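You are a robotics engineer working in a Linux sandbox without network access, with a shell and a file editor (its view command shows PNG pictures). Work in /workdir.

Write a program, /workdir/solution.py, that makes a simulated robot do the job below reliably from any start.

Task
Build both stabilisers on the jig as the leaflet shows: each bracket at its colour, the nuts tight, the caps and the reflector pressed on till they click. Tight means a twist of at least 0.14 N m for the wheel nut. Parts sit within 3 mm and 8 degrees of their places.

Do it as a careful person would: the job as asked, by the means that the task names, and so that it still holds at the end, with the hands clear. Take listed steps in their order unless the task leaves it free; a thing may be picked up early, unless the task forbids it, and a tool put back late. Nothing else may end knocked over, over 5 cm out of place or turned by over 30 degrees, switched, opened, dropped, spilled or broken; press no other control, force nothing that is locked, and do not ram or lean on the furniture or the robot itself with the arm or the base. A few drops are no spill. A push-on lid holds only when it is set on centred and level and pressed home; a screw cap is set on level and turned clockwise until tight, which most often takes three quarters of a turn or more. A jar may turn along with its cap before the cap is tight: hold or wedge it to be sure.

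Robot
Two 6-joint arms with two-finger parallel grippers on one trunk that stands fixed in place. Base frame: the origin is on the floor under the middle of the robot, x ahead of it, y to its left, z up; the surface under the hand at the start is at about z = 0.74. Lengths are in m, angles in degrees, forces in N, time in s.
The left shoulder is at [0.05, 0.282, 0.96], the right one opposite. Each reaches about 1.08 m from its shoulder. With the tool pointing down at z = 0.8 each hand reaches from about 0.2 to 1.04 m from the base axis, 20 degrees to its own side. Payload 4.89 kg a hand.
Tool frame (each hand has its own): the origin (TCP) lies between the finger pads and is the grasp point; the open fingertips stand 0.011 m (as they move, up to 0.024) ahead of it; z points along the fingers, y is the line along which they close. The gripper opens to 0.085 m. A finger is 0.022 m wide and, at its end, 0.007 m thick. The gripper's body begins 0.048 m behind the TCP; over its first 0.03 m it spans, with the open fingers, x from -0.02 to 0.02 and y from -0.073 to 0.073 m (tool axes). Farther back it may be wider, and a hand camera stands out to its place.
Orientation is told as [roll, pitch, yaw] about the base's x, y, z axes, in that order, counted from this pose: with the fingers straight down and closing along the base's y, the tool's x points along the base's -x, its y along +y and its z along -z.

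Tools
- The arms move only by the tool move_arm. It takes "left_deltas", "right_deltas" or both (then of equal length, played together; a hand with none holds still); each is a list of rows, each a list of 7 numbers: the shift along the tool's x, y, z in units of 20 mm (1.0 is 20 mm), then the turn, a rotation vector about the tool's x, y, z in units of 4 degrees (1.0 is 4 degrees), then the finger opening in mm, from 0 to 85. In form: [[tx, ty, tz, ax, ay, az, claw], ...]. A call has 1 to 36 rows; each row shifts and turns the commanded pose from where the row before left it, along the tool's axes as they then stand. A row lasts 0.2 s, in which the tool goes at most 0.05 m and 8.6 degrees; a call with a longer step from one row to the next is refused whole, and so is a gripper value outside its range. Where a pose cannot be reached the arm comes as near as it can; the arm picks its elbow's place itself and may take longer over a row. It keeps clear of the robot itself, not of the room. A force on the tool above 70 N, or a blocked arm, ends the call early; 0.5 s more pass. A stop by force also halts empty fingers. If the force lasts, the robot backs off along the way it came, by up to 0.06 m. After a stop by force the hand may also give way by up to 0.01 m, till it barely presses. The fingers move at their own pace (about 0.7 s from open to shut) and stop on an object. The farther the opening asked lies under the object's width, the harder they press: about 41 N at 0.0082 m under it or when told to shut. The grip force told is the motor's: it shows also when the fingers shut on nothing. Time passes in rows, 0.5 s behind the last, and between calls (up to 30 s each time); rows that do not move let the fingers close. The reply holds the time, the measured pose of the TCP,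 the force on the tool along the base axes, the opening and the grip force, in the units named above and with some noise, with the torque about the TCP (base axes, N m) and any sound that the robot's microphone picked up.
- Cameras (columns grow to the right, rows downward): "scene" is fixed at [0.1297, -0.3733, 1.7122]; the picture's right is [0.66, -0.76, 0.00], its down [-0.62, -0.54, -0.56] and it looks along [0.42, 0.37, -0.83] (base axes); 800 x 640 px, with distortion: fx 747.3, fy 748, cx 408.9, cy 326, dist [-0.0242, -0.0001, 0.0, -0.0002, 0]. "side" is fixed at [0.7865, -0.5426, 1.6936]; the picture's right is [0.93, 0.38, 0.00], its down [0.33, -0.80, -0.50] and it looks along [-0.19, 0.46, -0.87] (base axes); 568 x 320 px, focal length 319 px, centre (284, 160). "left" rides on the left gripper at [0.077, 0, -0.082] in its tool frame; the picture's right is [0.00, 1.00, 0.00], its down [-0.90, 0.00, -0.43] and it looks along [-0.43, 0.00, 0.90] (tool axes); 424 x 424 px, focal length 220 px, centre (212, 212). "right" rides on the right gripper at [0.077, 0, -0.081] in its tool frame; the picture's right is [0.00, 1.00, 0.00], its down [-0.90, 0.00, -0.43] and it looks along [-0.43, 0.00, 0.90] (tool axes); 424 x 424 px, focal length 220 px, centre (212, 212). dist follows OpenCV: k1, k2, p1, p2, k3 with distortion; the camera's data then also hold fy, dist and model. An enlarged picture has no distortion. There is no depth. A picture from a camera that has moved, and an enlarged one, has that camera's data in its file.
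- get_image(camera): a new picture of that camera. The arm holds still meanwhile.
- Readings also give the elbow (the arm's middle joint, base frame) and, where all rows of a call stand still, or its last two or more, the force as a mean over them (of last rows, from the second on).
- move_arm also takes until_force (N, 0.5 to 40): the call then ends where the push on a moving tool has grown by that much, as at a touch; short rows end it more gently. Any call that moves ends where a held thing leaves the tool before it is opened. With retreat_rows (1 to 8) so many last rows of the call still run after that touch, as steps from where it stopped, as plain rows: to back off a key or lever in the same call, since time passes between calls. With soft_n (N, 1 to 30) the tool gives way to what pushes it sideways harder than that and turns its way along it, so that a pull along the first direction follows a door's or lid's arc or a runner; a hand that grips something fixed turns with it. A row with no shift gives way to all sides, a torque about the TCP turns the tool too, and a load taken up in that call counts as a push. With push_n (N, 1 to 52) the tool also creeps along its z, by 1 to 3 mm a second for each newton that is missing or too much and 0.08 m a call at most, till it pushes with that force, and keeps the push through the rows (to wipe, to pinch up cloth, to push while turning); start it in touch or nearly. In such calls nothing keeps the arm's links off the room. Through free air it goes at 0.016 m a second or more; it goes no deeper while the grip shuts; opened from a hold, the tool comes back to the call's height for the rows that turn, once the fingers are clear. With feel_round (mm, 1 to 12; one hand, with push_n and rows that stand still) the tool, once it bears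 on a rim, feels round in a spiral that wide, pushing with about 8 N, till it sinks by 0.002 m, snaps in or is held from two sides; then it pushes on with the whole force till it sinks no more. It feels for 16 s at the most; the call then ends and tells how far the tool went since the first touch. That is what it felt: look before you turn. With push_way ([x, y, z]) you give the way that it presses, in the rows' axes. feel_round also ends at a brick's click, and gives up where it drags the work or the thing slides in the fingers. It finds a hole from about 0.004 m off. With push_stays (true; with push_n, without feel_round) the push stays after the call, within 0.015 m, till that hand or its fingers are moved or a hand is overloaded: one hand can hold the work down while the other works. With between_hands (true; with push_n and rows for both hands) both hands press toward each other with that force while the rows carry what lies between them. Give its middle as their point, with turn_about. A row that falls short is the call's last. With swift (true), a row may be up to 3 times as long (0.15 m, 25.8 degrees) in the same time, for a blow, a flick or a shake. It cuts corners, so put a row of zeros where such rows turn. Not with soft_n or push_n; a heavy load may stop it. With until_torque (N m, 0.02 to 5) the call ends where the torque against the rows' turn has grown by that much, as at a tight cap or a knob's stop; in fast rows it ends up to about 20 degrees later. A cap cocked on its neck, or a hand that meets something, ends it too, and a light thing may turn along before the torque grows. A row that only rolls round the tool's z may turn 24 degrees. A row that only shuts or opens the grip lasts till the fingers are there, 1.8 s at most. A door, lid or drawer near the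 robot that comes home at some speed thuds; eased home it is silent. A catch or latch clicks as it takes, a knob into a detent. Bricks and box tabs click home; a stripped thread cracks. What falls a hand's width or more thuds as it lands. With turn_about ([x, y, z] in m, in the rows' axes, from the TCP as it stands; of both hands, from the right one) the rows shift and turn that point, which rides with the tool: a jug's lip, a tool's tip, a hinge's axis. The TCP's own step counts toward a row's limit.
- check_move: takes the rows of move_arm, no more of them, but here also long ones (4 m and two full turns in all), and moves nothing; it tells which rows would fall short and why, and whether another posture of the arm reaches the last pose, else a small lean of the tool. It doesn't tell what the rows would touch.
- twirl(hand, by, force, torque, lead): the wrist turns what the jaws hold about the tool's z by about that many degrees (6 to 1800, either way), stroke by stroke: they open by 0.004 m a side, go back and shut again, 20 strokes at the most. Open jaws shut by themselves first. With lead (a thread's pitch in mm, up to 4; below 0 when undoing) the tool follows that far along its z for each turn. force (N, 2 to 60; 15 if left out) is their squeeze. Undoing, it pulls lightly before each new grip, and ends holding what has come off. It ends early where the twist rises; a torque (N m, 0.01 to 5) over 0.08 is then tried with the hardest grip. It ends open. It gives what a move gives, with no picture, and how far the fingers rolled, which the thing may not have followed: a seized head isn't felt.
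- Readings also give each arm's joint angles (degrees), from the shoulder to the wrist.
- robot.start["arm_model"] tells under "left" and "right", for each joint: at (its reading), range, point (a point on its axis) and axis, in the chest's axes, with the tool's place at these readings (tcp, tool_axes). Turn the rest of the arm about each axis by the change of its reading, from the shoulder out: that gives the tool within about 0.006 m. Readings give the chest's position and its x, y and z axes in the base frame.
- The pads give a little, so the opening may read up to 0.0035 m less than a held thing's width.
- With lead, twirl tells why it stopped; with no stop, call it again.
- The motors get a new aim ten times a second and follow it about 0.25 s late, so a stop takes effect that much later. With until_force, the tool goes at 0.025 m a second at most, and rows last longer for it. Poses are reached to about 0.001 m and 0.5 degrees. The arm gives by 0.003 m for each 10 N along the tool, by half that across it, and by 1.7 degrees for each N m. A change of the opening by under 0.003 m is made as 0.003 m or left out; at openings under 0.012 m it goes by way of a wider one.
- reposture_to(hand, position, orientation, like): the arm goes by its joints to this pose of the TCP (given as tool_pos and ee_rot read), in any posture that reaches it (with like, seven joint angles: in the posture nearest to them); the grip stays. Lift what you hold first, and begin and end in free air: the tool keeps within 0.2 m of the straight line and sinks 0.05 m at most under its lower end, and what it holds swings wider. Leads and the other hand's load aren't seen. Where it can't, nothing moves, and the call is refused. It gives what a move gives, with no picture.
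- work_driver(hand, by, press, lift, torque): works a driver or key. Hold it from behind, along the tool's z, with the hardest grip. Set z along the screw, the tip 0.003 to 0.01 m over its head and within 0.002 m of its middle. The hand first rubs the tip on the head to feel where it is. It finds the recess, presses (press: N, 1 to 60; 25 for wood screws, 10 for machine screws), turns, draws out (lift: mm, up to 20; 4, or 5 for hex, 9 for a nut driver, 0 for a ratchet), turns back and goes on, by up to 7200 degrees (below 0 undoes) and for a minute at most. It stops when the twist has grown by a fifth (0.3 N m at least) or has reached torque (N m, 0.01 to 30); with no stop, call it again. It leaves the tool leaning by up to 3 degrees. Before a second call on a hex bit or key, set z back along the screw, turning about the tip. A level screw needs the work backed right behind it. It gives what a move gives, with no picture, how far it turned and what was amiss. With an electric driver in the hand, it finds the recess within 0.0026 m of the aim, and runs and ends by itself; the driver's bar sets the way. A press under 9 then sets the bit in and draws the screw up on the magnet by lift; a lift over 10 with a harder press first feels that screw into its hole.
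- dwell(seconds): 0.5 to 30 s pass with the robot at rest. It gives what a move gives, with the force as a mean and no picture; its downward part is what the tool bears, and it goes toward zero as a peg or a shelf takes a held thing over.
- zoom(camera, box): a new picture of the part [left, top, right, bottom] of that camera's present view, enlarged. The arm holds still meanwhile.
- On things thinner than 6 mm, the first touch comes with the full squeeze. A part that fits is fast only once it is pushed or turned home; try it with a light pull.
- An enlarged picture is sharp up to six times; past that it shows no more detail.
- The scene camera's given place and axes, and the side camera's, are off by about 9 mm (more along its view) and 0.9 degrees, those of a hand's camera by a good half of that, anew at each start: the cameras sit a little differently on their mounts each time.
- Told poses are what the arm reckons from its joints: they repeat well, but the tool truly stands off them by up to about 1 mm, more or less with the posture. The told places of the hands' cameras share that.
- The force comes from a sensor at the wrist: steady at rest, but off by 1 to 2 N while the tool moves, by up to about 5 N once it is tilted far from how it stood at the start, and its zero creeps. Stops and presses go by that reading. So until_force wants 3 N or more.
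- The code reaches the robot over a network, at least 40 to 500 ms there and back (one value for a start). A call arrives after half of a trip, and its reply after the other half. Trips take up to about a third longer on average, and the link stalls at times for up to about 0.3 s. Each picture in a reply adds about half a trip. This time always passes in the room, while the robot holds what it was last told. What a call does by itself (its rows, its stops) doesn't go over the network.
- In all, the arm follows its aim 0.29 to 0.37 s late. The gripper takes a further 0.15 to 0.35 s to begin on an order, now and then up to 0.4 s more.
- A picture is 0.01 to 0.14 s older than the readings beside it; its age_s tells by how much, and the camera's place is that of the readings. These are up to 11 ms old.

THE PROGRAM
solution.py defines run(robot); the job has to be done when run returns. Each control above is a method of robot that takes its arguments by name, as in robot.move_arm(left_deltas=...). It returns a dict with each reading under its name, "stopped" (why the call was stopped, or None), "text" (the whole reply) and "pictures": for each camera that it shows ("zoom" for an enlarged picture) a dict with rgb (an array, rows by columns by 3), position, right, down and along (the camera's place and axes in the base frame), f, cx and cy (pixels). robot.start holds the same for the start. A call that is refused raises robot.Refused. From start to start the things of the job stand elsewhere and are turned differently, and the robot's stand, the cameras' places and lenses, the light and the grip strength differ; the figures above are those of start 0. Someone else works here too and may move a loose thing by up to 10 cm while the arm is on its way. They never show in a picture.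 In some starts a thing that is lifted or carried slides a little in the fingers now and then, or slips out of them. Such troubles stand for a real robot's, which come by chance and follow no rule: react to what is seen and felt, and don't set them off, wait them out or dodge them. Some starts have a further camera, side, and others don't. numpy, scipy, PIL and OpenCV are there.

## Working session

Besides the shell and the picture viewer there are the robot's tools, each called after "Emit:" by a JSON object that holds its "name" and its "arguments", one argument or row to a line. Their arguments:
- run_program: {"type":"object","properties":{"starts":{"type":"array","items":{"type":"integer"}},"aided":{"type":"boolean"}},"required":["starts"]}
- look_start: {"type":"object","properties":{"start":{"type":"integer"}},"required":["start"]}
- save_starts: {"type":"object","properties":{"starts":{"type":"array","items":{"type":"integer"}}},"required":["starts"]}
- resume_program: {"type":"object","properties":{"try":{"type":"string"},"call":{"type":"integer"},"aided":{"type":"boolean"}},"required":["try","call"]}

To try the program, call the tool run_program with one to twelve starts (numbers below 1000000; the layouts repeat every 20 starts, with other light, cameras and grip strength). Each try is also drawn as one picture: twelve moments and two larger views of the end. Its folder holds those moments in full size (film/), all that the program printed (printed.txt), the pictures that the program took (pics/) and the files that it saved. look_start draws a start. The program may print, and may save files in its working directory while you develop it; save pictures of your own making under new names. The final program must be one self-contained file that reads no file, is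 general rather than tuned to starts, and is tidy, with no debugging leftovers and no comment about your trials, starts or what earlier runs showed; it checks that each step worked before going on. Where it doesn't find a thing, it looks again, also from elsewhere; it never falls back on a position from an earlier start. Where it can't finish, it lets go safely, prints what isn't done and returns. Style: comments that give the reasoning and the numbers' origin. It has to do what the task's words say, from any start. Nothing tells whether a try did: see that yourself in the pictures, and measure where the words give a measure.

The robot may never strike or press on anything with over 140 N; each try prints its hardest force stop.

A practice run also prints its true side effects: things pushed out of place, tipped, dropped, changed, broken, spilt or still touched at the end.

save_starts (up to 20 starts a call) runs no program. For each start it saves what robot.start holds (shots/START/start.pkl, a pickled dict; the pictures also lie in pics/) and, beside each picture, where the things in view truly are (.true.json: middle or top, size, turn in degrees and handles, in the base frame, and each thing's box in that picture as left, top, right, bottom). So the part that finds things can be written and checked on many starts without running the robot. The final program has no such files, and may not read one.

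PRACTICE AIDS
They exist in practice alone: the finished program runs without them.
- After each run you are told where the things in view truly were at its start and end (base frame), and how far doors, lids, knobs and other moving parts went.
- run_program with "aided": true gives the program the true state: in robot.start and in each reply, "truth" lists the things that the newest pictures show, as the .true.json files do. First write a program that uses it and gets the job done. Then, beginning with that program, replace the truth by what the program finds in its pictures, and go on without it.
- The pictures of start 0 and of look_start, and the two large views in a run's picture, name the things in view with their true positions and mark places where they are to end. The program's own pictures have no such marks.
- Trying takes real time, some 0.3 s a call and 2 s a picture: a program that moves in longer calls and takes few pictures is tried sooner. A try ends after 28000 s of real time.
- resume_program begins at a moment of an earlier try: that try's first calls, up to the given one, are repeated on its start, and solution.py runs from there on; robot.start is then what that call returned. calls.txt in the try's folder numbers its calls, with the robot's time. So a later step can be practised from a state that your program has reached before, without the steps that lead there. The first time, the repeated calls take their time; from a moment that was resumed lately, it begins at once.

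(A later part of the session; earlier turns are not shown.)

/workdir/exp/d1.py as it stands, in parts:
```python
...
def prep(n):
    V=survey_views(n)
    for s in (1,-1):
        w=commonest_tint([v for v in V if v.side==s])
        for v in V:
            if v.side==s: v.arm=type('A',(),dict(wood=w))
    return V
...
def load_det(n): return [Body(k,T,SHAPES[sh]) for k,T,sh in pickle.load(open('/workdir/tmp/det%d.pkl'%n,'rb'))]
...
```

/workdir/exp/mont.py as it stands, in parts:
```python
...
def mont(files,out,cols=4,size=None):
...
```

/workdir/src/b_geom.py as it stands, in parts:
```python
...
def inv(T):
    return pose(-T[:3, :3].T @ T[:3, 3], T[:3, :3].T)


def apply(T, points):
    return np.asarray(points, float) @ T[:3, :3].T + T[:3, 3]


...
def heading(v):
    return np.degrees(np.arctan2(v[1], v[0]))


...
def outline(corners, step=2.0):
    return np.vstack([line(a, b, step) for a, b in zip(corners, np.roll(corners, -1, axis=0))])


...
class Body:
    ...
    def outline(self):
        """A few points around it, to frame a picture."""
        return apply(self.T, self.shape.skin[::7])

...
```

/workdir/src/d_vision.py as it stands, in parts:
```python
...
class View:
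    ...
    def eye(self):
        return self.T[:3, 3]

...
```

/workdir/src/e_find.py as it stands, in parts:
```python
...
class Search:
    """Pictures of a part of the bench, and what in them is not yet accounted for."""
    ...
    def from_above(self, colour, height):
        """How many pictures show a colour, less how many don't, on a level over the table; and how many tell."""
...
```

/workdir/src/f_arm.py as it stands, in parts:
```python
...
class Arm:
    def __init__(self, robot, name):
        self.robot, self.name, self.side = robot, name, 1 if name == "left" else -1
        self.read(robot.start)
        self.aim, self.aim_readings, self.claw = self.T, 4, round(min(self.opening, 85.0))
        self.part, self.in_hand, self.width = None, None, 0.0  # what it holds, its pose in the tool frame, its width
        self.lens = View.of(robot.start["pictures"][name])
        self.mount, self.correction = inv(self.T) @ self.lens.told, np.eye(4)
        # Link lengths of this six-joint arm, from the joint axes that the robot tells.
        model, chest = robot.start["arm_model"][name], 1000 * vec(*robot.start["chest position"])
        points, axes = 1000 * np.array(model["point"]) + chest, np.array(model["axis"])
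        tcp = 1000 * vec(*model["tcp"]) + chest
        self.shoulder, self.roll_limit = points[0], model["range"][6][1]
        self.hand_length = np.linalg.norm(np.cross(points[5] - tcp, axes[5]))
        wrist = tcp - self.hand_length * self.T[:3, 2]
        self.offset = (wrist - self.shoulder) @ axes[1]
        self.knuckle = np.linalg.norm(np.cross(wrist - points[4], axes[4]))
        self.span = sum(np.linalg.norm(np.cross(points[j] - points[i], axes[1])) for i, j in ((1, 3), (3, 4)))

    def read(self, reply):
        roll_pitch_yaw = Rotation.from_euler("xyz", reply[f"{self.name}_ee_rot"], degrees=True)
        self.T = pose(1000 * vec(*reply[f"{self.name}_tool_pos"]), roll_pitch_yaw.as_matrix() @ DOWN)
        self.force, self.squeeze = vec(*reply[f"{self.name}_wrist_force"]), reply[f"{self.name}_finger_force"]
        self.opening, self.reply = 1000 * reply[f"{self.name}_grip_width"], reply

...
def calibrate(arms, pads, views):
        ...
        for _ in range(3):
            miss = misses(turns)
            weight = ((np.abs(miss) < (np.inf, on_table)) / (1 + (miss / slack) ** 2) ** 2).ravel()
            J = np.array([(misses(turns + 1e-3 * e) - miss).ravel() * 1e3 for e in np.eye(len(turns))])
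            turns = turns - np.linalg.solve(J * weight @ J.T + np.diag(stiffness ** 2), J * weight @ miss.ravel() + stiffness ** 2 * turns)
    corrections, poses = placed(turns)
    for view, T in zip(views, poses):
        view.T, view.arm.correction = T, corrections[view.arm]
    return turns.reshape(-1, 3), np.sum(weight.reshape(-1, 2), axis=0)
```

```bash
cd /workdir && cat src/h_hands.py src/j_job.py; cat exp/wrap.py exp/dev.py exp/d1.py exp/t3.py exp/sw.py exp/mont.py exp/log.sh build.py
```

```text
# ------------------------------------------------------------------------------------ moving about and handling

class Bench:
    """What stands where."""

    def __init__(self):
        self.jig, self.fixed, self.loose, self.built = None, [], [], {1: [], -1: []}

    def bodies(self, *but):
        everything = [self.jig, *self.fixed, *self.loose, *self.built[1], *self.built[-1]]
        return [body for body in everything if body and body not in but]

    def around(self, body, reach=150):
        return [b for b in self.bodies(body) if np.linalg.norm(b.middle - body.middle) < b.shape.radius + body.shape.radius + reach]


SURE = 0.35  # agreement of edges from which a fit counts as the thing; bare wood gives about 0.1


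class Hands:
    """The two arms over the bench.  One works while the other waits near its shoulder."""

    def __init__(self, robot):
        self.robot, self.bench = robot, Bench()
        self.arms = {1: Arm(robot, "left"), -1: Arm(robot, "right")}

    def gap(self, arm, T, enough):
        points = np.vstack([hand_points(arm, T, arm.claw)[::-3], arm.links(T), *map(body_points, arm.load(T))])
        return clearance(points, self.bench.bodies(), enough)

    def travel(self, arm, T, claw=None):
        """Go to a pose in free air by the first route that is clear: straight, or ever higher and nearer."""
        need = min(12.0, self.gap(arm, arm.aim, 14) - 1, self.gap(arm, T, 14) - 1)
        routes = []
        for height, back in ((0, 0), (110, 0), (170, 0), (230, 0), (230, 120), (300, 200)):
            stops = [shifted(P, max(TABLE + height - P[2, 3], 0) * Z) for P in (arm.aim, T)]
            stops = [arm.aim, *(arm.drawn_in(shifted(P, back * way(heading(arm.shoulder - P[:3, 3])))) for P in stops), T]
            legs = [(A, B) for A, B in zip(stops, stops[1:]) if not np.allclose(A, B)] if height else [(arm.aim, T)]
            least = need
            for P in (P for A, B in legs for P in arm.between(A, B, 14)):
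                least = min(least, self.gap(arm, P, need) if arm.posture(P)[0] > -3 else -99)
                if least < min(need, 0) - 5:
                    break
            routes.append((least, legs))
            if least >= need:
                break
        least, legs = max(routes, key=lambda route: route[0])
        if least < min(need, 0) - 2:
            raise Trouble("no clear way for the arm")
        # The arm lags a third of a second; a row of rest at each corner keeps it from cutting across.
        if arm.play([P for A, B in legs for P in (*arm.between(A, B), B)][:-1], claw):
            raise Trouble(f"the arm was stopped: {arm.reply['stopped']}")

    def park(self, arm):
        home = tool_pose(arm.shoulder + vec(330, 30 * arm.side, 70))
        if np.linalg.norm(arm.T[:3, 3] - home[:3, 3]) > 20:
            self.travel(arm, home)

    def call_on(self, arm):
        self.park(self.arms[-arm.side])

    def viewpoints(self, arm, body, focus, yaw):
        """Two tool poses from which the camera sees most of a body near the focus points, from well apart."""
        centre, screens, options = focus.mean(axis=0), self.bench.around(body), []
        size = np.linalg.norm(focus - centre, axis=1).max()
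        for turn, x, y in itertools.product((0, 50, -50, 100, -100), (0, 70), (-55, 55)):
            for height in (85, 125, 185):
                R = tool_pose(centre, yaw + turn)[:3, :3]
                T = arm.drawn_in(pose(centre - R @ (x, y, height + 0.7 * size), R))
                if arm.reaches(T) and self.gap(arm, T, 15) >= 15:
                    view = arm.preview(T)
                    points = apply(body.T, visible_edges(body, view, screens)[:, :3])
                    shown = np.sum(np.linalg.norm(points - centre, axis=1) < size + 5)
                    options.append((shown * np.sqrt(view.scale(centre)) * (1 - abs(turn) / 500), T, view.eye - centre))
                    break
        if len(options) < 2:
            raise Trouble(f"no view of the {body.kind}")
        pair = max(itertools.combinations(options, 2), key=lambda p: p[0][0] * p[1][0] * min(angle(p[0][2], p[1][2]), 28))
        return sorted((T for _, T, _ in pair), key=lambda T: len(arm.between(arm.aim, T)))

    def look_at(self, arm, body, focus=None, yaw=None, margin=10.0):
        """Two close pictures of a body, or of some points on it."""
        focus = body.outline() if focus is None else focus
        yaw = arm.bearing(focus[0]) if yaw is None else yaw
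        views = []
        for T in self.viewpoints(arm, body, focus, yaw):
            self.travel(arm, T)
            views.append(arm.picture(focus, margin))
        return views

    def measure(self, body, views, spread=(2, 2, 1, 2, 2, 2), reach=3.0):
        """Fit a body to pictures, and keep the new pose if they bear it out."""
        fitted = refine(body, views, spread, self.bench.around(body), reach)
        body.score = fitted.score
        if fitted.score >= SURE:
            body.T = fitted.T
        return fitted.score >= SURE

    def measure_in_hand(self, arm):
        """See how the held part sits.  One picture says little of depth, so small moves are tried first."""
        view = arm.picture(arm.load(arm.T)[0].outline(), 8)
        view.screens, held, axes = [arm.fingers(arm.T)], arm.load(arm.T)[0], arm.T[:3, :3]
        best = refine(held, [view], (0.8, 1, 0.5, 0.5, 1, 1.5), reach=2.0, axes=axes)
        if best.score < max(SURE, 0.85 * arm.part.score):
            for slide, swing in itertools.product((0, 3, 7), (0, 12, -12)):
                guess = held.at(shifted(turned(held.T, rot(axes[:, 1], swing), apply(arm.T, 15 * Z)), slide * axes[:, 2]))
                fitted = refine(guess, [view], (2, 0.7, 3, 1, 8, 3), reach=3.0, axes=axes)
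                best = fitted if fitted.score > best.score + 0.04 else best
        if best.score < SURE:
            raise Trouble(f"can't make out the {held.kind} in the fingers")
        moved = inv(arm.in_hand) @ inv(arm.T) @ best.T
        arm.in_hand, arm.part.score = inv(arm.T) @ best.T, best.score
        return np.linalg.norm(moved[:3, 3]) + np.linalg.norm(rotvec(moved[:3, :3])) / 3

    def pick(self, part, plan):
        arm, hold, above = plan.arm, plan.hold, hover(part, plan.hold)
        self.travel(arm, above, claw=plan.opening)
        # A last look, as someone may have moved the part meanwhile.
        view = arm.picture(part.outline(), 8)
        again = refine(part, [view], (1.5, 1.5, 0.3, 0.5, 0.5, 1), self.bench.around(part))
        hidden = len(visible_edges(part, view, self.bench.around(part))) < 25
        if not hidden and (again.score < 0.5 * part.score or np.linalg.norm(again.middle - part.middle) > 1.5):
            raise Trouble(f"the {part.kind} is no longer where it was")
        down = hold.T[:3, 3] - above[:3, 3]
        arm.feel([(down + 4 * hold.up, 5), (-4 * hold.up, 1.3)])
        if (arm.T[:3, 3] - hold.T[:3, 3]) @ hold.up > 2.0:
            arm.move(above, 10)
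            raise Trouble(f"the fingers met something on their way down to the {part.kind}")
        # 5 mm under the width presses with some 25 N, 9 mm with the full 41 N.
        arm.grip(hold.width - (5 if part.kind == "reflector" else 9))
        if abs(arm.opening - hold.width) > 2.5:
            arm.grip(plan.opening)
            arm.move(above, 10)
            raise Trouble(f"the fingers didn't close on the {part.kind}")
        self.bench.loose.remove(part)
        arm.part, arm.in_hand, arm.width = plan.part.at(plan.part.T), inv(arm.T) @ plan.part.T, hold.width
        arm.in_hand[1, 3] -= apply(arm.in_hand, PINCHES[part.kind][0].point)[1]  # the fingers have centred it
        if arm.feel([(10 * Z, 3)], force=15):
            self.let_go(arm, self.bench.loose)
            raise Trouble(f"the {part.kind} is caught")
        arm.move(arm.drawn_in(shifted(arm.aim, 25 * Z)), 12)
        self.measure_in_hand(arm)

    def let_go(self, arm, group):
        """Open the fingers and draw them off upwards.  The part joins a list of the bench."""
        body, arm.part = arm.load(arm.T)[0], None
        group.append(body)
        arm.grip(arm.width + RELEASE)
        tips, up = apply(arm.T, fingertip(arm.width) * Z), way_up(arm.T)
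        near = np.vstack([b.outline() for b in self.bench.bodies()])
        rise = near[apart(near, tips) < 30, 2].max(initial=tips[2]) - tips[2]
        arm.feel([(up * np.clip(rise + 8, 15, 75), 5)], force=12)
        return body


# ------------------------------------------------------------------------------------ the job

# The leaflet's steps 2 to 11, each with the height over the table at which the part comes to rest.
Step = namedtuple("Step", "name height sides")
BOTH = (1, -1)
STEPS = [Step("bolt", POCKET_FLOOR, BOTH), Step("bracket", BLOCK_TOP, BOTH), Step("spacer", 59, BOTH), Step("washer", 71, BOTH),
         Step("bush", 73, BOTH), Step("wheel", 73, BOTH), Step("washer", 104, BOTH), Step("nut", 106, BOTH),
         Step("cap", 95, BOTH), Step("reflector", BLOCK_TOP + PLATE - STEP_DOWN, (-1,))]
BOLT_TIP = POCKET_FLOOR + BOLT_LENGTH


def kind_for(step, side):
    return step.name if step.name != "bracket" else "green bracket" if side > 0 else "red bracket"


def rise_for(step):
    """How far over its seat a part is clear of everything."""
    return {"bolt": 12, "reflector": 14}.get(step.name, BOLT_TIP + 5 - step.height)


class Job(Hands):
    def built(self, side, kind):
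        return next(body for body in reversed(self.bench.built[side]) if kind in body.kind)

    def seat(self, step, side):
        """Where a part belongs, going by the part that takes it."""
        T = self.bench.jig.T @ flat_pose(0, side * STATION_Y, step.height)
        if step.name == "bolt":
            return T
        if step.name == "reflector":
            return self.built(side, "bracket").T @ flat_pose(REFLECTOR_X, 0, PLATE - STEP_DOWN)
        if step.name == "cap":
            return pose(apply(self.built(side, "wheel").T, (step.height - 73) * Z), T[:3, :3])
        top = apply(self.built(side, "bush").T, 31 * Z) if step.name == "wheel" else apply(self.built(side, "bolt").T, BOLT_LENGTH * Z)
        return pose(top + (step.height - (104 if step.name == "wheel" else BOLT_TIP)) * Z, T[:3, :3])

    def measure_seat(self, arm, step, side, yaw):
        """Measure what takes the part, with the same arm and nearly the same posture as will set it on."""
        jig = self.bench.jig
        if step.name == "bolt":
            body, focus = jig, apply(jig.T, circle(30, BLOCK_TOP, (-8, side * STATION_Y))[:, :3])
        elif step.name == "reflector":
            body = self.built(side, "bracket")
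            focus = apply(body.T, circle(24, PLATE - STEP_DOWN, (REFLECTOR_X - 8, 0))[:, :3])
        elif step.name == "cap":
            body = self.built(side, "wheel")
            focus = body.outline()
        else:
            body = self.built(side, "bush" if step.name == "wheel" else "bolt")
            focus = body.outline()[body.outline()[:, 2] > TABLE + step.height]
        views = self.look_at(arm, body, focus, yaw, margin=6)
        if not self.measure(body, views, (1.5, 1.5, 1, 0.1, 0.1, 0.3) if body is jig else (1.5, 1.5, 1, 1, 1, 0.5), reach=2.5):
            raise Trouble(f"can't make out the {body.kind} on the jig")

    def plan_mount(self, part, step, side, arms):
        seat, others = self.seat(step, side), self.bench.bodies(part)

        def wish(in_hand):
            lean = angle(in_hand[:3, 2], -Z)
            if step.name == "nut" and (lean > 3 or abs(in_hand[0, 3]) > 1):  # the wrist turns it about the tool's axis
                return None
            return lean / 12 if lean < 35 else None

        def onward(arm, in_hand, width):
            placed = plan_place(arm, part.kind, in_hand, width, seat, rise_for(step), others)
            return placed and placed[0]

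        return plan_pick(part, arms, others, wish, onward)

    def fetch(self, step, side):
        """Find the handiest part for a step and take it.  Returns the arm that holds it."""
        arms = {arm: 0.0 if arm.side == side else 0.6 for arm in self.arms.values()}
        station = apply(self.bench.jig.T, (0, side * STATION_Y, 0))
        plans = []
        for part in [p for p in self.bench.loose if p.kind == kind_for(step, side)]:
            plan = self.plan_mount(part, step, side, arms)
            if plan:
                plans.append((plan.cost + apart(part.middle, station) / 200, part, plan))
        if not plans:
            raise Trouble(f"no way to take a {kind_for(step, side)}")
        _, part, plan = min(plans, key=lambda option: option[0])
        arm = plan.arm
        self.call_on(arm)
        views = self.look_at(arm, part, yaw=heading(plan.hold.T[:3, 1]) - 90)
        if not self.measure(part, views, (3, 3, 2, 4, 4, 6), reach=4.0):
            raise Trouble(f"the {part.kind} is no longer where it was")
        plan = self.plan_mount(part, step, side, {arm: 0.0})
        if not plan:
            raise Trouble(f"no way to take the {part.kind}")
        self.pick(part, plan)
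        return arm

    def tool_at_seat(self, arm, step, side):
        placed = plan_place(arm, arm.part.kind, arm.in_hand, arm.width, self.seat(step, side), rise_for(step), self.bench.bodies())
        if not placed:
            raise Trouble(f"the {arm.part.kind} sits too askew in the fingers")
        return placed[1]

    def lower(self, arm, step, side):
        """Bring the held part over its seat and lower it by feel.  Returns how far over the seat it stopped."""
        rise = rise_for(step)
        self.measure_seat(arm, step, side, heading(self.tool_at_seat(arm, step, side)[:3, 1]) - 90)
        for _ in range(3):
            self.travel(arm, arm.drawn_in(shifted(self.tool_at_seat(arm, step, side), (rise + 7) * Z)))
            if self.measure_in_hand(arm) < 1.5:
                break
        seated = self.tool_at_seat(arm, step, side)
        # The narrow place: the bush's top for the wheel, 5 mm under the clear height for all else.
        narrow = 31 if step.name == "wheel" else rise - 5
        arm.move(shifted(seated, rise * Z), 4)
        if arm.feel([((narrow + 3 - rise) * Z, 3)]):
            return arm.T[2, 3] - seated[2, 3]
        arm.settle(shifted(seated, (narrow + 3) * Z))
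        height = arm.T[2, 3] - seated[2, 3]
        arm.feel([(-7 * Z, 1.2), (-max(height - 10, 0) * Z, 4), (-5 * Z, 1)])
        return arm.T[2, 3] - seated[2, 3]

    def mount(self, arm, step, side):
        for _ in range(3):
            short = self.lower(arm, step, side)
            if short < {"washer": 4, "nut": 14, "cap": 10, "reflector": 6}.get(step.name, 1.5):
                break
            arm.feel([((rise_for(step) + 5 - short) * Z, 5)], force=15)
        else:
            raise Trouble(f"the {step.name} won't go on")
        if step.name == "nut":
            self.screw_on(arm)
        body = self.let_go(arm, self.bench.built[side])
        body.T = pose(self.seat(step, side)[:3, 3], aligning(body.axis, Z) @ body.T[:3, :3])
        if step.name in ("cap", "reflector"):
            self.press_home(arm, body)
        views = self.look_at(arm, body, yaw=heading(arm.T[:3, 1]) - 90)
        if not self.measure(body, views, (1.5, 1.5, 2, 2, 2, 3)):
            raise Trouble(f"the {step.name} isn't on its seat")

    def screw_on(self, arm):
        raise Trouble("stop")

    def press_home(self, arm, body):
        pass

    def work(self):
        for index, step in enumerate(STEPS):
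            for side in step.sides:
                if len(self.bench.built[side]) == index:
                    self.mount(self.fetch(step, side), step, side)


def run(robot):
    job = Job(robot)
    job.survey()
    job.work()
# ---- development wrapper (never part of the final program)
import pickle,time,os,traceback,glob,json
np.set_printoptions(precision=2,suppress=True,linewidth=220)
_LOG=open('log.txt','w'); _S={'calls':0,'clock':0,'t0':time.time(),'depth':0,'pic':0}
def log(*a): print('%4d %6.1f'%(_S['calls'],_S['clock']),' '*_S['depth'],*a,file=_LOG,flush=True)
class _Robot:
    def __init__(s,r,start=None): s._r=r; s.start=start or r.start; s.Refused=r.Refused
    def __getattr__(s,n):
        f=getattr(s._r,n)
        def call(**k):
            r=f(**k); _S['calls']+=1; _S['clock']=r.get('clock',_S['clock'])
            extra=[l for l in r['text'].split('\n') if l and not l.startswith(('left','right','chest','clock'))] if n!='zoom' else []
            opts={a:b for a,b in k.items() if not a.endswith('deltas')}
            if n!='zoom' and (r.get('stopped') or extra or n!='move_arm' or 'push_n' in k):
                h=k.get('hand') or ('left' if 'left_deltas' in k else 'right')
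                log('  >',n,opts,'|',r.get('stopped'),extra,1000*np.array(r.get(h+'_tool_pos',0)),'F',r.get(h+'_wrist_force'),'M',r.get(h+'_moment'),r.get(h+'_grip_width'),r.get(h+'_joint angles',[0])[-1])
            return r
        return call
def _d(b): return '%s %s ax%s s%.2f'%(b.kind,b.T[:3,3],rotvec(aligning(Z,b.axis))[:2],b.score)+(' yaw %.1f'%heading(b.T[:3,0]) if b.kind in SYMMETRY or b.kind in('jig','nut') else '')
def _hook(cls,name,before=None,after=None):
    if not hasattr(cls,name): return
    f=getattr(cls,name)
    def g(s,*a,**k):
        c=before(s,*a,**k) if before else None
        r=f(s,*a,**k)
        if after: after(s,r,c,*a,**k)
        return r
    setattr(cls,name,g)
def _state(job):
    B=lambda b:(b.kind,b.T,b.score) if b is not None else None
    b=job.bench
    return dict(start=job.robot.start,calls=_S['calls'],jig=B(b.jig),fixed=[B(x) for x in b.fixed],loose=[B(x) for x in b.loose],built={s:[B(x) for x in l] for s,l in b.built.items()},
        arms={s:dict({k:getattr(a,k) for k in('aim','aim_readings','claw','in_hand','width','correction','T','opening','force','squeeze')},part=B(a.part)) for s,a in job.arms.items()},
        extra={k:v for k,v in vars(job).items() if k not in('robot','bench','arms')},bextra={k:v for k,v in vars(b).items() if k not in('jig','fixed','loose','built')})
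def _save(job,tag):
    st=_state(job)
    if not os.path.exists('start.pkl'): pickle.dump(st['start'],open('start.pkl','wb'))
    st.pop('start'); pickle.dump(st,open('cp_%d.pkl'%_S['calls'],'wb')); log('== %s  [cp %d] cpu %.0f real %.0f'%(tag,_S['calls'],time.process_time(),time.time()-_S['t0']))
def _load(robot,folder,calls):
    st=pickle.load(open('%s/cp_%d.pkl'%(folder,calls),'rb')); job=Job(_Robot(robot,pickle.load(open(folder+'/start.pkl','rb')))); _S['calls']=calls
    def B(t):
        if t is None: return None
        b=Body(t[0],t[1]); b.score=t[2]; return b
    b=job.bench; b.jig=B(st['jig']); b.fixed=[B(x) for x in st['fixed']]; b.loose=[B(x) for x in st['loose']]; b.built={s:[B(x) for x in l] for s,l in st['built'].items()}
    for s,a in job.arms.items(): vars(a).update(st['arms'][s]); a.part=B(a.part)
    vars(job).update(st['extra']); vars(b).update(st['bextra'])
    return job
_hook(Job,'fetch',lambda s,step,side:_save(s,'fetch %s %d'%(step.name,side)))
_hook(Job,'mount',lambda s,arm,step,side:_save(s,'mount %s %d %s'%(step.name,side,arm.name)))
_hook(Job,'screw_on',lambda s,*a:_save(s,'screw'))
_hook(Job,'press_home',lambda s,*a:_save(s,'press'))
_hook(Job,'measure',lambda s,b,*a,**k:b.T.copy(),lambda s,r,c,b,*a,**k:log('measure',_d(b),'moved',b.T[:3,3]-c[:3,3],'' if r else 'FAILED'))
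_hook(Job,'measure_in_hand',None,lambda s,r,c,a:log('in hand',a.in_hand[:3,3],'lean',rotvec(aligning(-Z,a.in_hand[:3,2]))[:2],'s%.2f moved %.2f w %.1f'%(a.part.score,r,a.opening)))
_hook(Job,'pick',lambda s,p,pl:log('pick',p.kind,pl.arm.name,'cost %.2f open %.0f'%(pl.cost,pl.opening),pl.hold.T[:3,3],'tilt %.0f'%angle(pl.hold.T[:3,2],-Z),'posture',np.array(pl.arm.posture(pl.hold.T))))
_hook(Job,'lower',None,lambda s,r,c,a,*x:log('lowered: short %.2f'%r,'F',a.force,'at',a.T[:3,3],'posture',np.array(a.posture(a.T))))
_hook(Arm,'settle',lambda s,T,*a:T[:3,3]-s.T[:3,3],lambda s,r,c,T,*a:log('settle',c,'->',T[:3,3]-s.T[:3,3]))
_ti=Trouble.__init__
def _tinit(s,*a): _ti(s,*a); log('!! TROUBLE',*a)
Trouble.__init__=_tinit
def run(robot):
    try:
        if 'arm_model' in robot.start and 'pictures' in robot.start and robot.start['clock']==0:
            job=Job(_Robot(robot)); job.survey()
        else:
            job=_load(robot,*json.load(open('/workdir/tmp/resume.json')))
            if 'resumed' in globals(): resumed(job)
        job.work(); _save(job,'end')
    except Exception:
        log(traceback.format_exc())
import sys,glob,json,os
sys.path.insert(0,'/workdir/exp')
for _f in sorted(glob.glob('/workdir/src/*.py')): exec(compile(open(_f).read(),_f,'exec'))
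from mont import mont
np.set_printoptions(precision=2,suppress=True,linewidth=200)
def loadpic(f):
    d=json.load(open(f[:-4]+'.json')); d['rgb']=cv2.imread(f)[...,::-1].copy(); return d
def overlay(view,bodies,screens=(),k=2,col=(0,255,0)):
    im=cv2.resize(view.rgb[...,::-1],None,fx=k,fy=k,interpolation=cv2.INTER_CUBIC)
    for b in bodies:
        e=visible_edges(b,view,[s for s in screens if s is not b])
        if not len(e): continue
        _,px,n=drawn(b.T,e,view)
        for p in px: cv2.circle(im,tuple(int(v) for v in np.round(((p+.5)*k-.5)*16)),16,col,-1,cv2.LINE_AA,4)
    return im
def fit_params(build,x0,views,reach=2.0,fixed=()):
    """build(dict)->Body with a constant number of edges"""
    names=[n for n in x0 if n not in fixed]; x={k:v+1.234e-4*(i+1) for i,(k,v) in enumerate(x0.items())}
    for span in (reach,reach,reach*.6,reach*.4,.7,.6,.5):
        b=build(x); C=[]
        for v in views:
            e=b.shape.edges_from(apply(inv(b.T),v.eye)); P=apply(b.T,e[:,:3])
            keep=v.shows(P)&~b.hides(P,v.eye)&(np.linalg.norm(np.cross(e[:,3:]@b.T[:3,:3].T,unit(P-v.eye)),axis=1)>.2)
            _,px,n=drawn(b.T,e[keep],v); sc=v.scale(b.middle)
            o,w=nearest_steps(v,px,n,max(2,span*sc)); C.append((v,keep,px+o[:,None]*n,n,w/sc))
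        def res(y):
            bb=build({**x,**dict(zip(names,y))}); out=[]
            for v,keep,t,n,w in C:
                e=bb.shape.edges_from(apply(inv(bb.T),v.eye))[keep]
                out.append(((v.project(apply(bb.T,e[:,:3]))-t)*n).sum(1)*w)
            out.append((y-np.array([x0[n] for n in names]))*0.02)
            return np.concatenate(out)
        y=np.array([x[n] for n in names],float); r0=res(y); J=np.array([(res(y+1e-6*e)-r0)/1e-6 for e in np.eye(len(y))]).T; d=y*0
        for it in range(6):
            w=1/(1+((r0+J@d)/(span*.3*(2 if it<2 else 1)))**2)**2; d=-np.linalg.solve(J.T*w@J+0.05*np.eye(len(y)),J.T*w@r0)
        x.update(zip(names,y+d))
    b=build(x); print({k:round(float(v),2) for k,v in x.items()},'agree',round(agreement(b,views),2))
    return b
def tri(obs):
    A=np.zeros((3,3)); B=np.zeros(3)
    for v,px in obs:
        d=v.rays(px); M=np.eye(3)-np.outer(d,d); A+=M; B+=M@v.eye
    return np.linalg.solve(A,B)
from sw import *
import dev
STOCK={"jig":1,"wheel":2,"leaflet":2,"board":2,"green bracket":1,"red bracket":1,"stand":2,"cap":2,"reflector":1,"bush":2,"bolt":2,"washer":4,"nut":2,"spacer":2}
def prep(n):
    V=survey_views(n)
    for s in (1,-1):
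        w=commonest_tint([v for v in V if v.side==s])
        for v in V:
            if v.side==s: v.arm=type('A',(),dict(wood=w))
    return V
def detect(n,show=()):
    V=prep(n); S=Search(V,(250,-900),(1150,650))
    for k,c in STOCK.items():
        dev.DEBUG=k in show; t=time.time()
        f=S.find(k,c)
        if dev.DEBUG:
            print(k,len(f),'%.1fs'%(time.time()-t)); show.remove(k)
            if not show: break
    return V,S
def report(n,S):
    bad=[]
    for k,c in STOCK.items():
        m=sum(b.kind==k for b in S.known)
        if m<c: bad.append('%s %d/%d'%(k,m,c))
    for t in truth_bodies(n,False):
        c=[b for b in S.known if b.kind==t.kind]
        if not c: continue
        b=min(c,key=lambda b:np.linalg.norm(b.middle-t.middle)); d=np.linalg.norm(b.middle-t.middle); tilt=angle(b.axis,Z)
        if t.kind in REVERSIBLE: tilt=min(tilt,180-tilt); t.tilt=min(t.tilt,180-t.tilt)
        if d>3.5 or abs(tilt-t.tilt)>6: bad.append('%s %s off %.1f tilt %.0f/%.0f'%(t.kind,t.middle.round(),d,tilt,t.tilt))
    for b in S.known:
        if b.kind=='board' and min([apart(b.T[:3,3],x.middle) for x in truth_bodies(n,False) if x.kind=='bolt'])>5: bad.append('board variant')
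    return bad
def load_det(n): return [Body(k,T,SHAPES[sh]) for k,T,sh in pickle.load(open('/workdir/tmp/det%d.pkl'%n,'rb'))]
if __name__=='__main__':
  if not sys.argv[-1].isdigit(): detect(int(sys.argv[1]),sys.argv[2:])
  else:
    for n in map(int,sys.argv[1:]):
        t=time.time(); V,S=detect(n); print(n,'%.0fs'%(time.time()-t),report(n,S),'min',*['%s %.2f'%(b.kind,b.score) for b in sorted(S.known,key=lambda b:b.score)[:3]],flush=True)
        pickle.dump([(b.kind,b.T,[k for k,v in SHAPES.items() if v is b.shape][0]) for b in S.known],open('/workdir/tmp/det%d.pkl'%n,'wb')); del V,S
    import resource; print(resource.getrusage(resource.RUSAGE_SELF).ru_maxrss//1000,'MB')
def run(robot):
  try:
    job=Job(_Robot(robot)); out={}
    for side in (1,-1):
        None if side<0 else job.arms[-1].move(shifted(job.arms[-1].T,max(1060-job.arms[-1].T[2,3],0)*Z)) or job.arms[-1].move(tool_pose((390,-450,1060)))
        a=job.arms[side]; views=[]; cal=[]
        a.move(shifted(a.aim,max(1050-a.T[2,3],0)*Z),claw=85)
        ys=(480,280,80) if side>0 else (-520,-320,-120)
        for x,lean,yy in ((720,15,ys),(500,0,ys[::-1])):
            for y in yy:
                a.move(a.drawn_in(tool_pose((x,y,1050),0,rot(Y,-lean)@-Z))); views.append(a.panorama())
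        c1=a.opening
        for sd in (1,-1): cal.append(a.picture(apply(a.T,[(x,sd*y,z) for x in (-11,11) for y in (42.5,50) for z in (11,-26)]),7))
        out[side]=dict(pan=[(v.told,v.f,v.centre,cv2.imencode('.png',v.rgb)[1]) for v in views],cal=[(v.told,v.f,v.centre,cv2.imencode('.png',v.rgb)[1]) for v in cal],c=c1,mount=a.mount)
        if side>0: a.move(tool_pose((400,450,1050)))
    pickle.dump(out,open('survey.pkl','wb')); log('real',time.time()-_S['t0'])
  except Exception: log(traceback.format_exc())
from sv import *
def survey_views(n):
    S=load_survey(glob.glob('/workdir/runs/01[34]_start%d'%n)[0]); out=[]
    for s in (1,-1):
        for v in S[s]['pan']:
            v.T=pickle.load(open('/workdir/tmp/poses%d.pkl'%n,'rb'))[len(out)]; v.screens=[Body('gripper',v.told@inv(S[s]['mount']),gripper_shape(85,False))]; v.side=s; out.append(v)
    return out
def truth(n):
    T={}
    for f in sorted(glob.glob('/workdir/shots/%d/pics/*.true.json'%n)):
        d=json.load(open(f))
        for t in (d if isinstance(d,list) else d.get('things',d)):
            T[json.dumps({k:v for k,v in t.items() if k!='box'},sort_keys=True)]=t
    return list(T.values())
NAMES={'wheel bolt':'bolt','green-banded bracket':'green bracket','red-banded bracket':'red bracket','thick spacer':'spacer','wheel washer':'washer','brass bush':'bush','stabiliser wheel':'wheel','hub cap':'cap','wheel nut':'nut'}
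def truth(n):
    T={}
    for f in sorted(glob.glob('/workdir/shots/%d/pics/*.true.json'%n)):
        for t in json.load(open(f))['things']:
            T[t['name'],tuple(t['centre'])]=t
    return list(T.values())
def truth_bodies(n,upright=True):
    out=[]
    for t in truth(n):
        k=NAMES.get(t['name'])
        if not k: continue
        b=Body(k,flat_pose(0,0,0,t['yaw']+(90 if 'bracket' in k else 0))); b.T=shifted(b.T,1000*np.array(t['centre'])-b.middle); b.tilt=t['tilt']
        if not upright or t['tilt']<2: out.append(b)
    return out
def lc(rgb):
    L=np.log(rgb.astype(np.float32)+4); return np.stack([L[...,0]-L[...,1],L[...,2]-L[...,1],L[...,1]],-1)
import sys,cv2,numpy as np,os
def mont(files,out,cols=4,size=None):
    ims=[]
    for f in files:
        im=cv2.imread(f) if isinstance(f,str) else f
        if size: im=cv2.resize(im,(size,size*im.shape[0]//im.shape[1]),interpolation=cv2.INTER_AREA)
        if isinstance(f,str): cv2.putText(im,os.path.basename(f)[:-4],(4,14),0,0.45,(0,255,255),1)
        ims.append(im)
    h=max(i.shape[0] for i in ims); w=max(i.shape[1] for i in ims)
    cols=min(cols,len(ims)); rows=-(-len(ims)//cols)
    M=np.zeros((rows*h,cols*w,3),np.uint8)
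    for k,i in enumerate(ims): M[k//cols*h:k//cols*h+i.shape[0],k%cols*w:k%cols*w+i.shape[1]]=i
    cv2.imwrite(out,M)
if __name__=='__main__':
    a=sys.argv[1:]
    cols=4;size=None
    while a[0].startswith('-'):
        if a[0]=='-c': cols=int(a[1])
        if a[0]=='-s': size=int(a[1])
        a=a[2:]
    mont(a,'/workdir/tmp/v.png',cols,size)
#!/bin/bash
# log.sh [n-th last run] : show log
d=$(ls -d /workdir/runs/* | tail -${1:-1} | head -1); echo $d; cut -c1-${2:-260} $d/log.txt
#!/usr/bin/env python3
"""build.py [extra files...]: concatenates src/*.py (+ extras) into solution.py"""
import glob,sys
text=''.join(open(f).read() for f in sorted(glob.glob('/workdir/src/*.py')))
for f in sys.argv[1:]: text+='\n\n'+open(f).read()
compile(text,'solution.py','exec')
open('/workdir/solution.py','w').write(text.rstrip('\n')+'\n')
print(len(text.split('\n')),'lines')
```

View /workdir/start0/pics/000_scene.png

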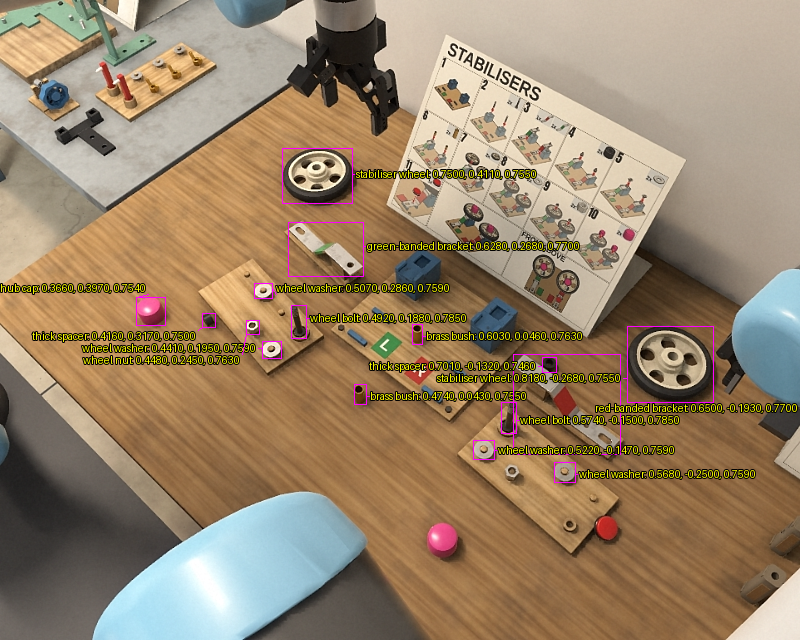

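```bash
cd /workdir
python3 - <<'E'
import re
p='src/f_arm.py'; s=open(p).read()
s=s.replace("""    return turns.reshape(-1, 3), np.sum(weight.reshape(-1, 2), axis=0)
""","\n")
s=s.replace("""        self.mount, self.correction = inv(self.T) @ self.lens.told, np.eye(4)
""","""        self.mount, self.correction, self.wood = inv(self.T) @ self.lens.told, np.eye(4), None
""")
open(p,'w').write(s)
E
cat > exp/g1.py <<'E'
from d1 import *
ims=[]
for n in map(int,sys.argv[1:]):
    V=prep(n); K=load_det(n); S=Search(V,(250,-900),(1300,700),K)
    t,tel=S.from_above('wood',0); wood=cv2.morphologyEx(np.uint8((t>0.5*tel)&(tel>0.8)),cv2.MORPH_OPEN,np.ones((9,9)))
    im=np.zeros(wood.shape+(3,),np.uint8); im[...,1]=wood*120
    for h,c in ((15,0),(45,2)):
        t,tel=S.from_above('foreign',h); im[...,c]=255*((t>0.6*tel)&(tel>1.5))
    for b in K:
        cv2.polylines(im,[cv2.convexHull(np.int32((b.outline()-S.low)[:,:2]/CELL))],True,(255,255,255))
    ims.append(im[::-1].copy())
mont(ims,'/workdir/tmp/v.png',4,350)
E
OMP_NUM_THREADS=1 timeout 300 python3 exp/g1.py 0 3 5 8 11 13 15 17
```

```text
(no output)
```

View /workdir/tmp/v.png

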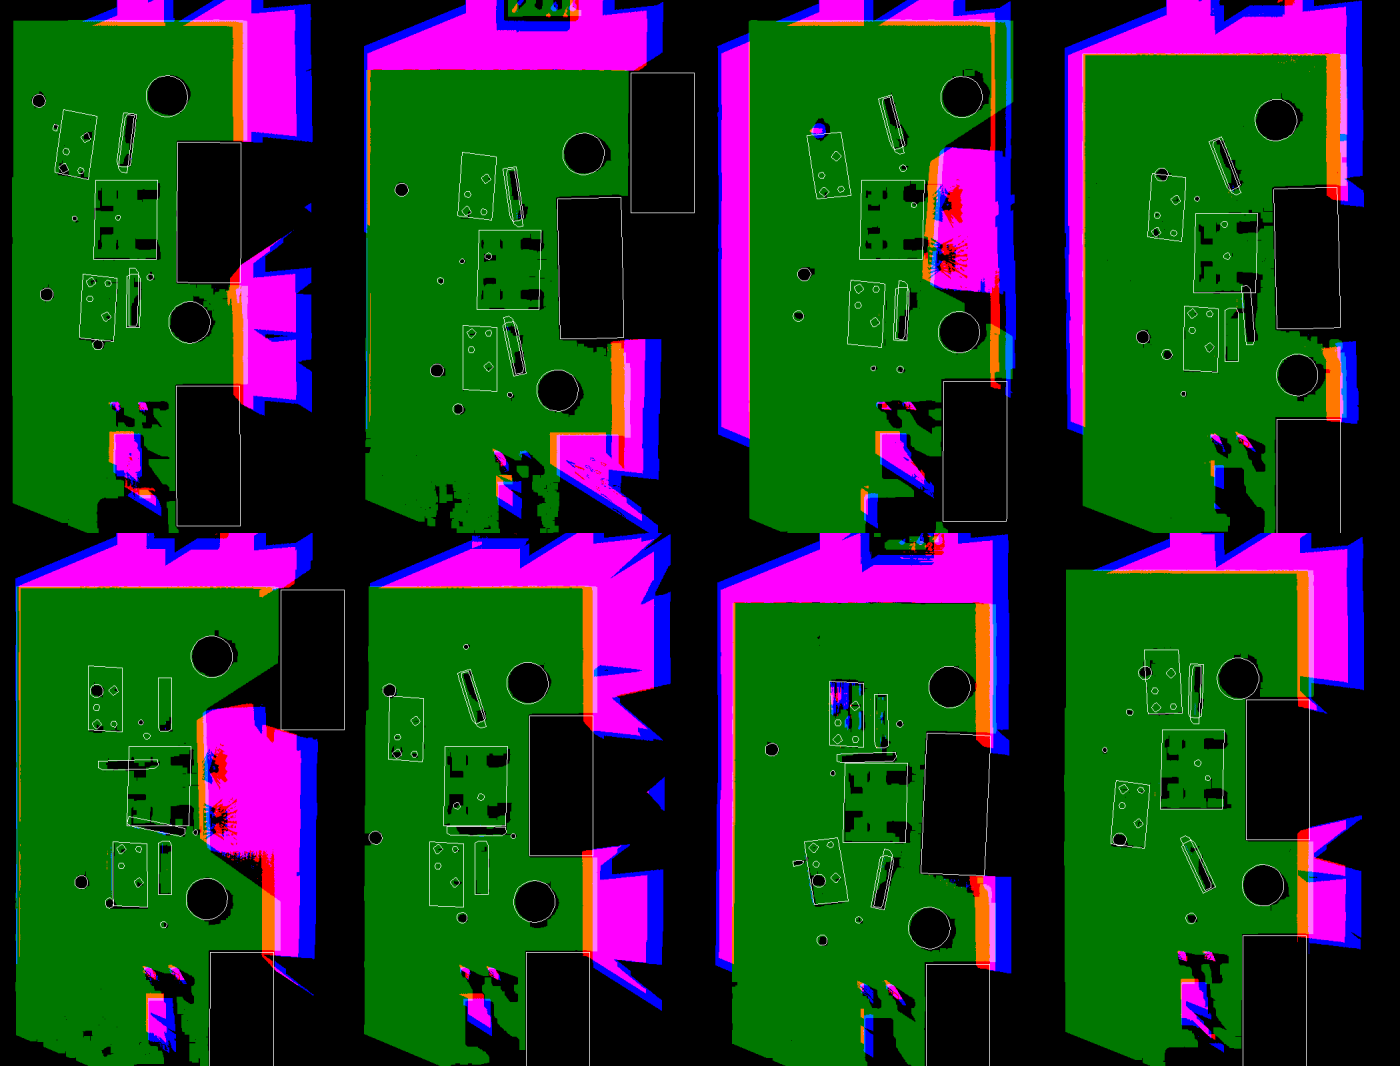

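```bash
cd /workdir && for n in 11 5; do OMP_NUM_THREADS=1 timeout 300 python3 exp/d1.py $n leaflet; done; cat > exp/g2.py <<'E'
from d1 import *
for n in range(20):
    K=load_det(n); j=[b for b in K if b.kind=='jig'][0]
    print(n,'jig',j.T[:2,3].round(),'%.1f'%heading(j.T[:3,0]),[(apply(inv(j.T),b.T[:3,3])[:2].round(),round(heading(b.T[:3,0]),1)) for b in K if b.kind=='leaflet'])
E
python3 exp/g2.py | sed 's/array//g; s/np.float64//g'
```

```text
       [1182.16  260.    871.41] 0 0 [1187.94  264.77  871.41] tilt 0 edge 0.45 pur 0.60 -2.0
       [1134.4    -1.64  871.41] 0 0 [1135.77   -6.59  871.41] tilt 0 edge 0.18 pur 0.36 -2.0
       [1182.85 -447.36  871.41] 0 0 [1183.86 -454.92  871.41] tilt 0 edge 0.26 pur 0.50 -2.0
       [ 976.73 -749.49  871.41] 0 0 [ 975.14 -749.49  871.41] tilt 0 edge 0.60 pur 0.42 -2.0
       [778.64 744.51 871.41] 0 0 [783.07 739.56 871.41] tilt 0 edge 0.08 pur 0.25 -2.0
       [651.9  735.7  871.41] 0 0 [652.49 735.85 871.41] tilt 0 edge 0.02 pur 0.28 -2.0
       [400.83 318.95 871.41] 0 0 [391.62 323.86 871.41] tilt 0 edge 0.59 pur 0.13 -2.0
leaflet 2 1.2s
       [469.55 182.66 871.41] 0 0 [465.83 182.29 871.41] tilt 0 edge 0.01 pur 0.37 -2.0
       [1131.7    79.44  871.41] 0 0 [1132.35   78.91  871.41] tilt 0 edge 0.15 pur 0.37 -2.0
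       [ 469.4  -224.91  871.41] 0 0 [ 465.53 -224.17  871.41] tilt 0 edge 0.01 pur 0.33 -2.0
       [1073.98 -649.14  871.41] 0 0 [1075.11 -654.45  871.41] tilt 0 edge 0.65 pur 0.41 -2.0
       [ 469.7  -425.9   871.41] 0 0 [ 468.22 -426.18  871.41] tilt 0 edge 0.01 pur 0.35 -2.0
       [469.4  390.78 871.41] 0 0 [467.3  390.9  871.41] tilt 0 edge 0.01 pur 0.36 -2.0
       [ 470.16 -416.89  871.41] 0 0 [ 468.47 -416.81  871.41] tilt 0 edge 0.01 pur 0.35 -2.0
       [ 470.19 -423.79  871.41] 0 0 [ 469.13 -423.8   871.41] tilt 0 edge 0.01 pur 0.33 -2.0
       [469.32 183.78 871.41] 0 0 [465.81 183.81 871.41] tilt 0 edge 0.01 pur 0.37 -2.0
       [469.52 392.04 871.41] 0 0 [467.13 391.83 871.41] tilt 0 edge 0.01 pur 0.36 -2.0
       [469.82 390.39 871.41] 0 0 [467.35 390.26 871.41] tilt 0 edge 0.01 pur 0.36 -2.0
       [469.88 390.35 871.41] 0 0 [467.38 390.29 871.41] tilt 0 edge 0.01 pur 0.36 -2.0
leaflet 1 2.6s
0 jig [696.  41.] 0.2 [(([87., 21.]), (-0.4)), (([  82., -710.]), (0.0))]
1 jig [696.  40.] -0.0 [(([ 75., -33.]), (3.4)), (([298., 326.]), (0.0))]
2 jig [745. -10.] 0.1 [(([95., -0.]), (0.0)), (([  84., -692.]), (0.0))]
3 jig [ 795. -110.] -0.1 [(([82.,  3.]), (1.2)), (([297., 381.]), (-0.0))]
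4 jig [746.  40.] 0.0 [(([94.,  1.]), (0.0)), (([  85., -693.]), (0.0))]
5 jig [895.  40.] -0.0 [(([  85., -694.]), (-0.0))]
6 jig [ 845. -111.] -0.1 [(([  86., -710.]), (0.0)), (([95., -1.]), (-0.0))]
7 jig [695.  90.] -0.0 [(([ 68., -37.]), (0.8)), (([296., 357.]), (-0.1))]
8 jig [845. -60.] -0.0 [(([ 81., -18.]), (1.4)), (([  86., -710.]), (0.0))]
9 jig [745.  40.] 0.0 [(([72., -9.]), (-4.4)), (([  83., -695.]), (-0.0))]
10 jig [695. -60.] 0.0 [(([  84., -710.]), (0.0)), (([55., 26.]), (-0.3))]
11 jig [796. -59.] 0.0 [(([  84., -710.]), (-0.0)), (([298., 379.]), (-0.1))]
12 jig [845.  90.] -0.0 [(([95.,  1.]), (-0.0)), (([  85., -695.]), (-0.0))]
13 jig [695. -60.] 0.0 [(([  84., -710.]), (0.0)), (([94.,  0.]), (0.0))]
14 jig [ 795. -110.] 0.0 [(([297., 392.]), (-0.0)), (([  85., -695.]), (-0.0))]
15 jig [ 845. -111.] -0.1 [(([78.,  1.]), (-2.6)), (([  86., -694.]), (-0.0))]
16 jig [796. -60.] -0.1 [(([  86., -710.]), (0.1)), (([84., 10.]), (-2.0))]
17 jig [745. -10.] -0.0 [(([  83., -710.]), (-0.1)), (([94., -1.]), (-0.1))]
18 jig [745. -10.] -0.0 [(([85., -6.]), (-1.9)), (([  84., -689.]), (-0.1))]
19 jig [746.  90.] 0.0 [(([62., -0.]), (-1.1)), (([  84., -697.]), (0.0))]
```

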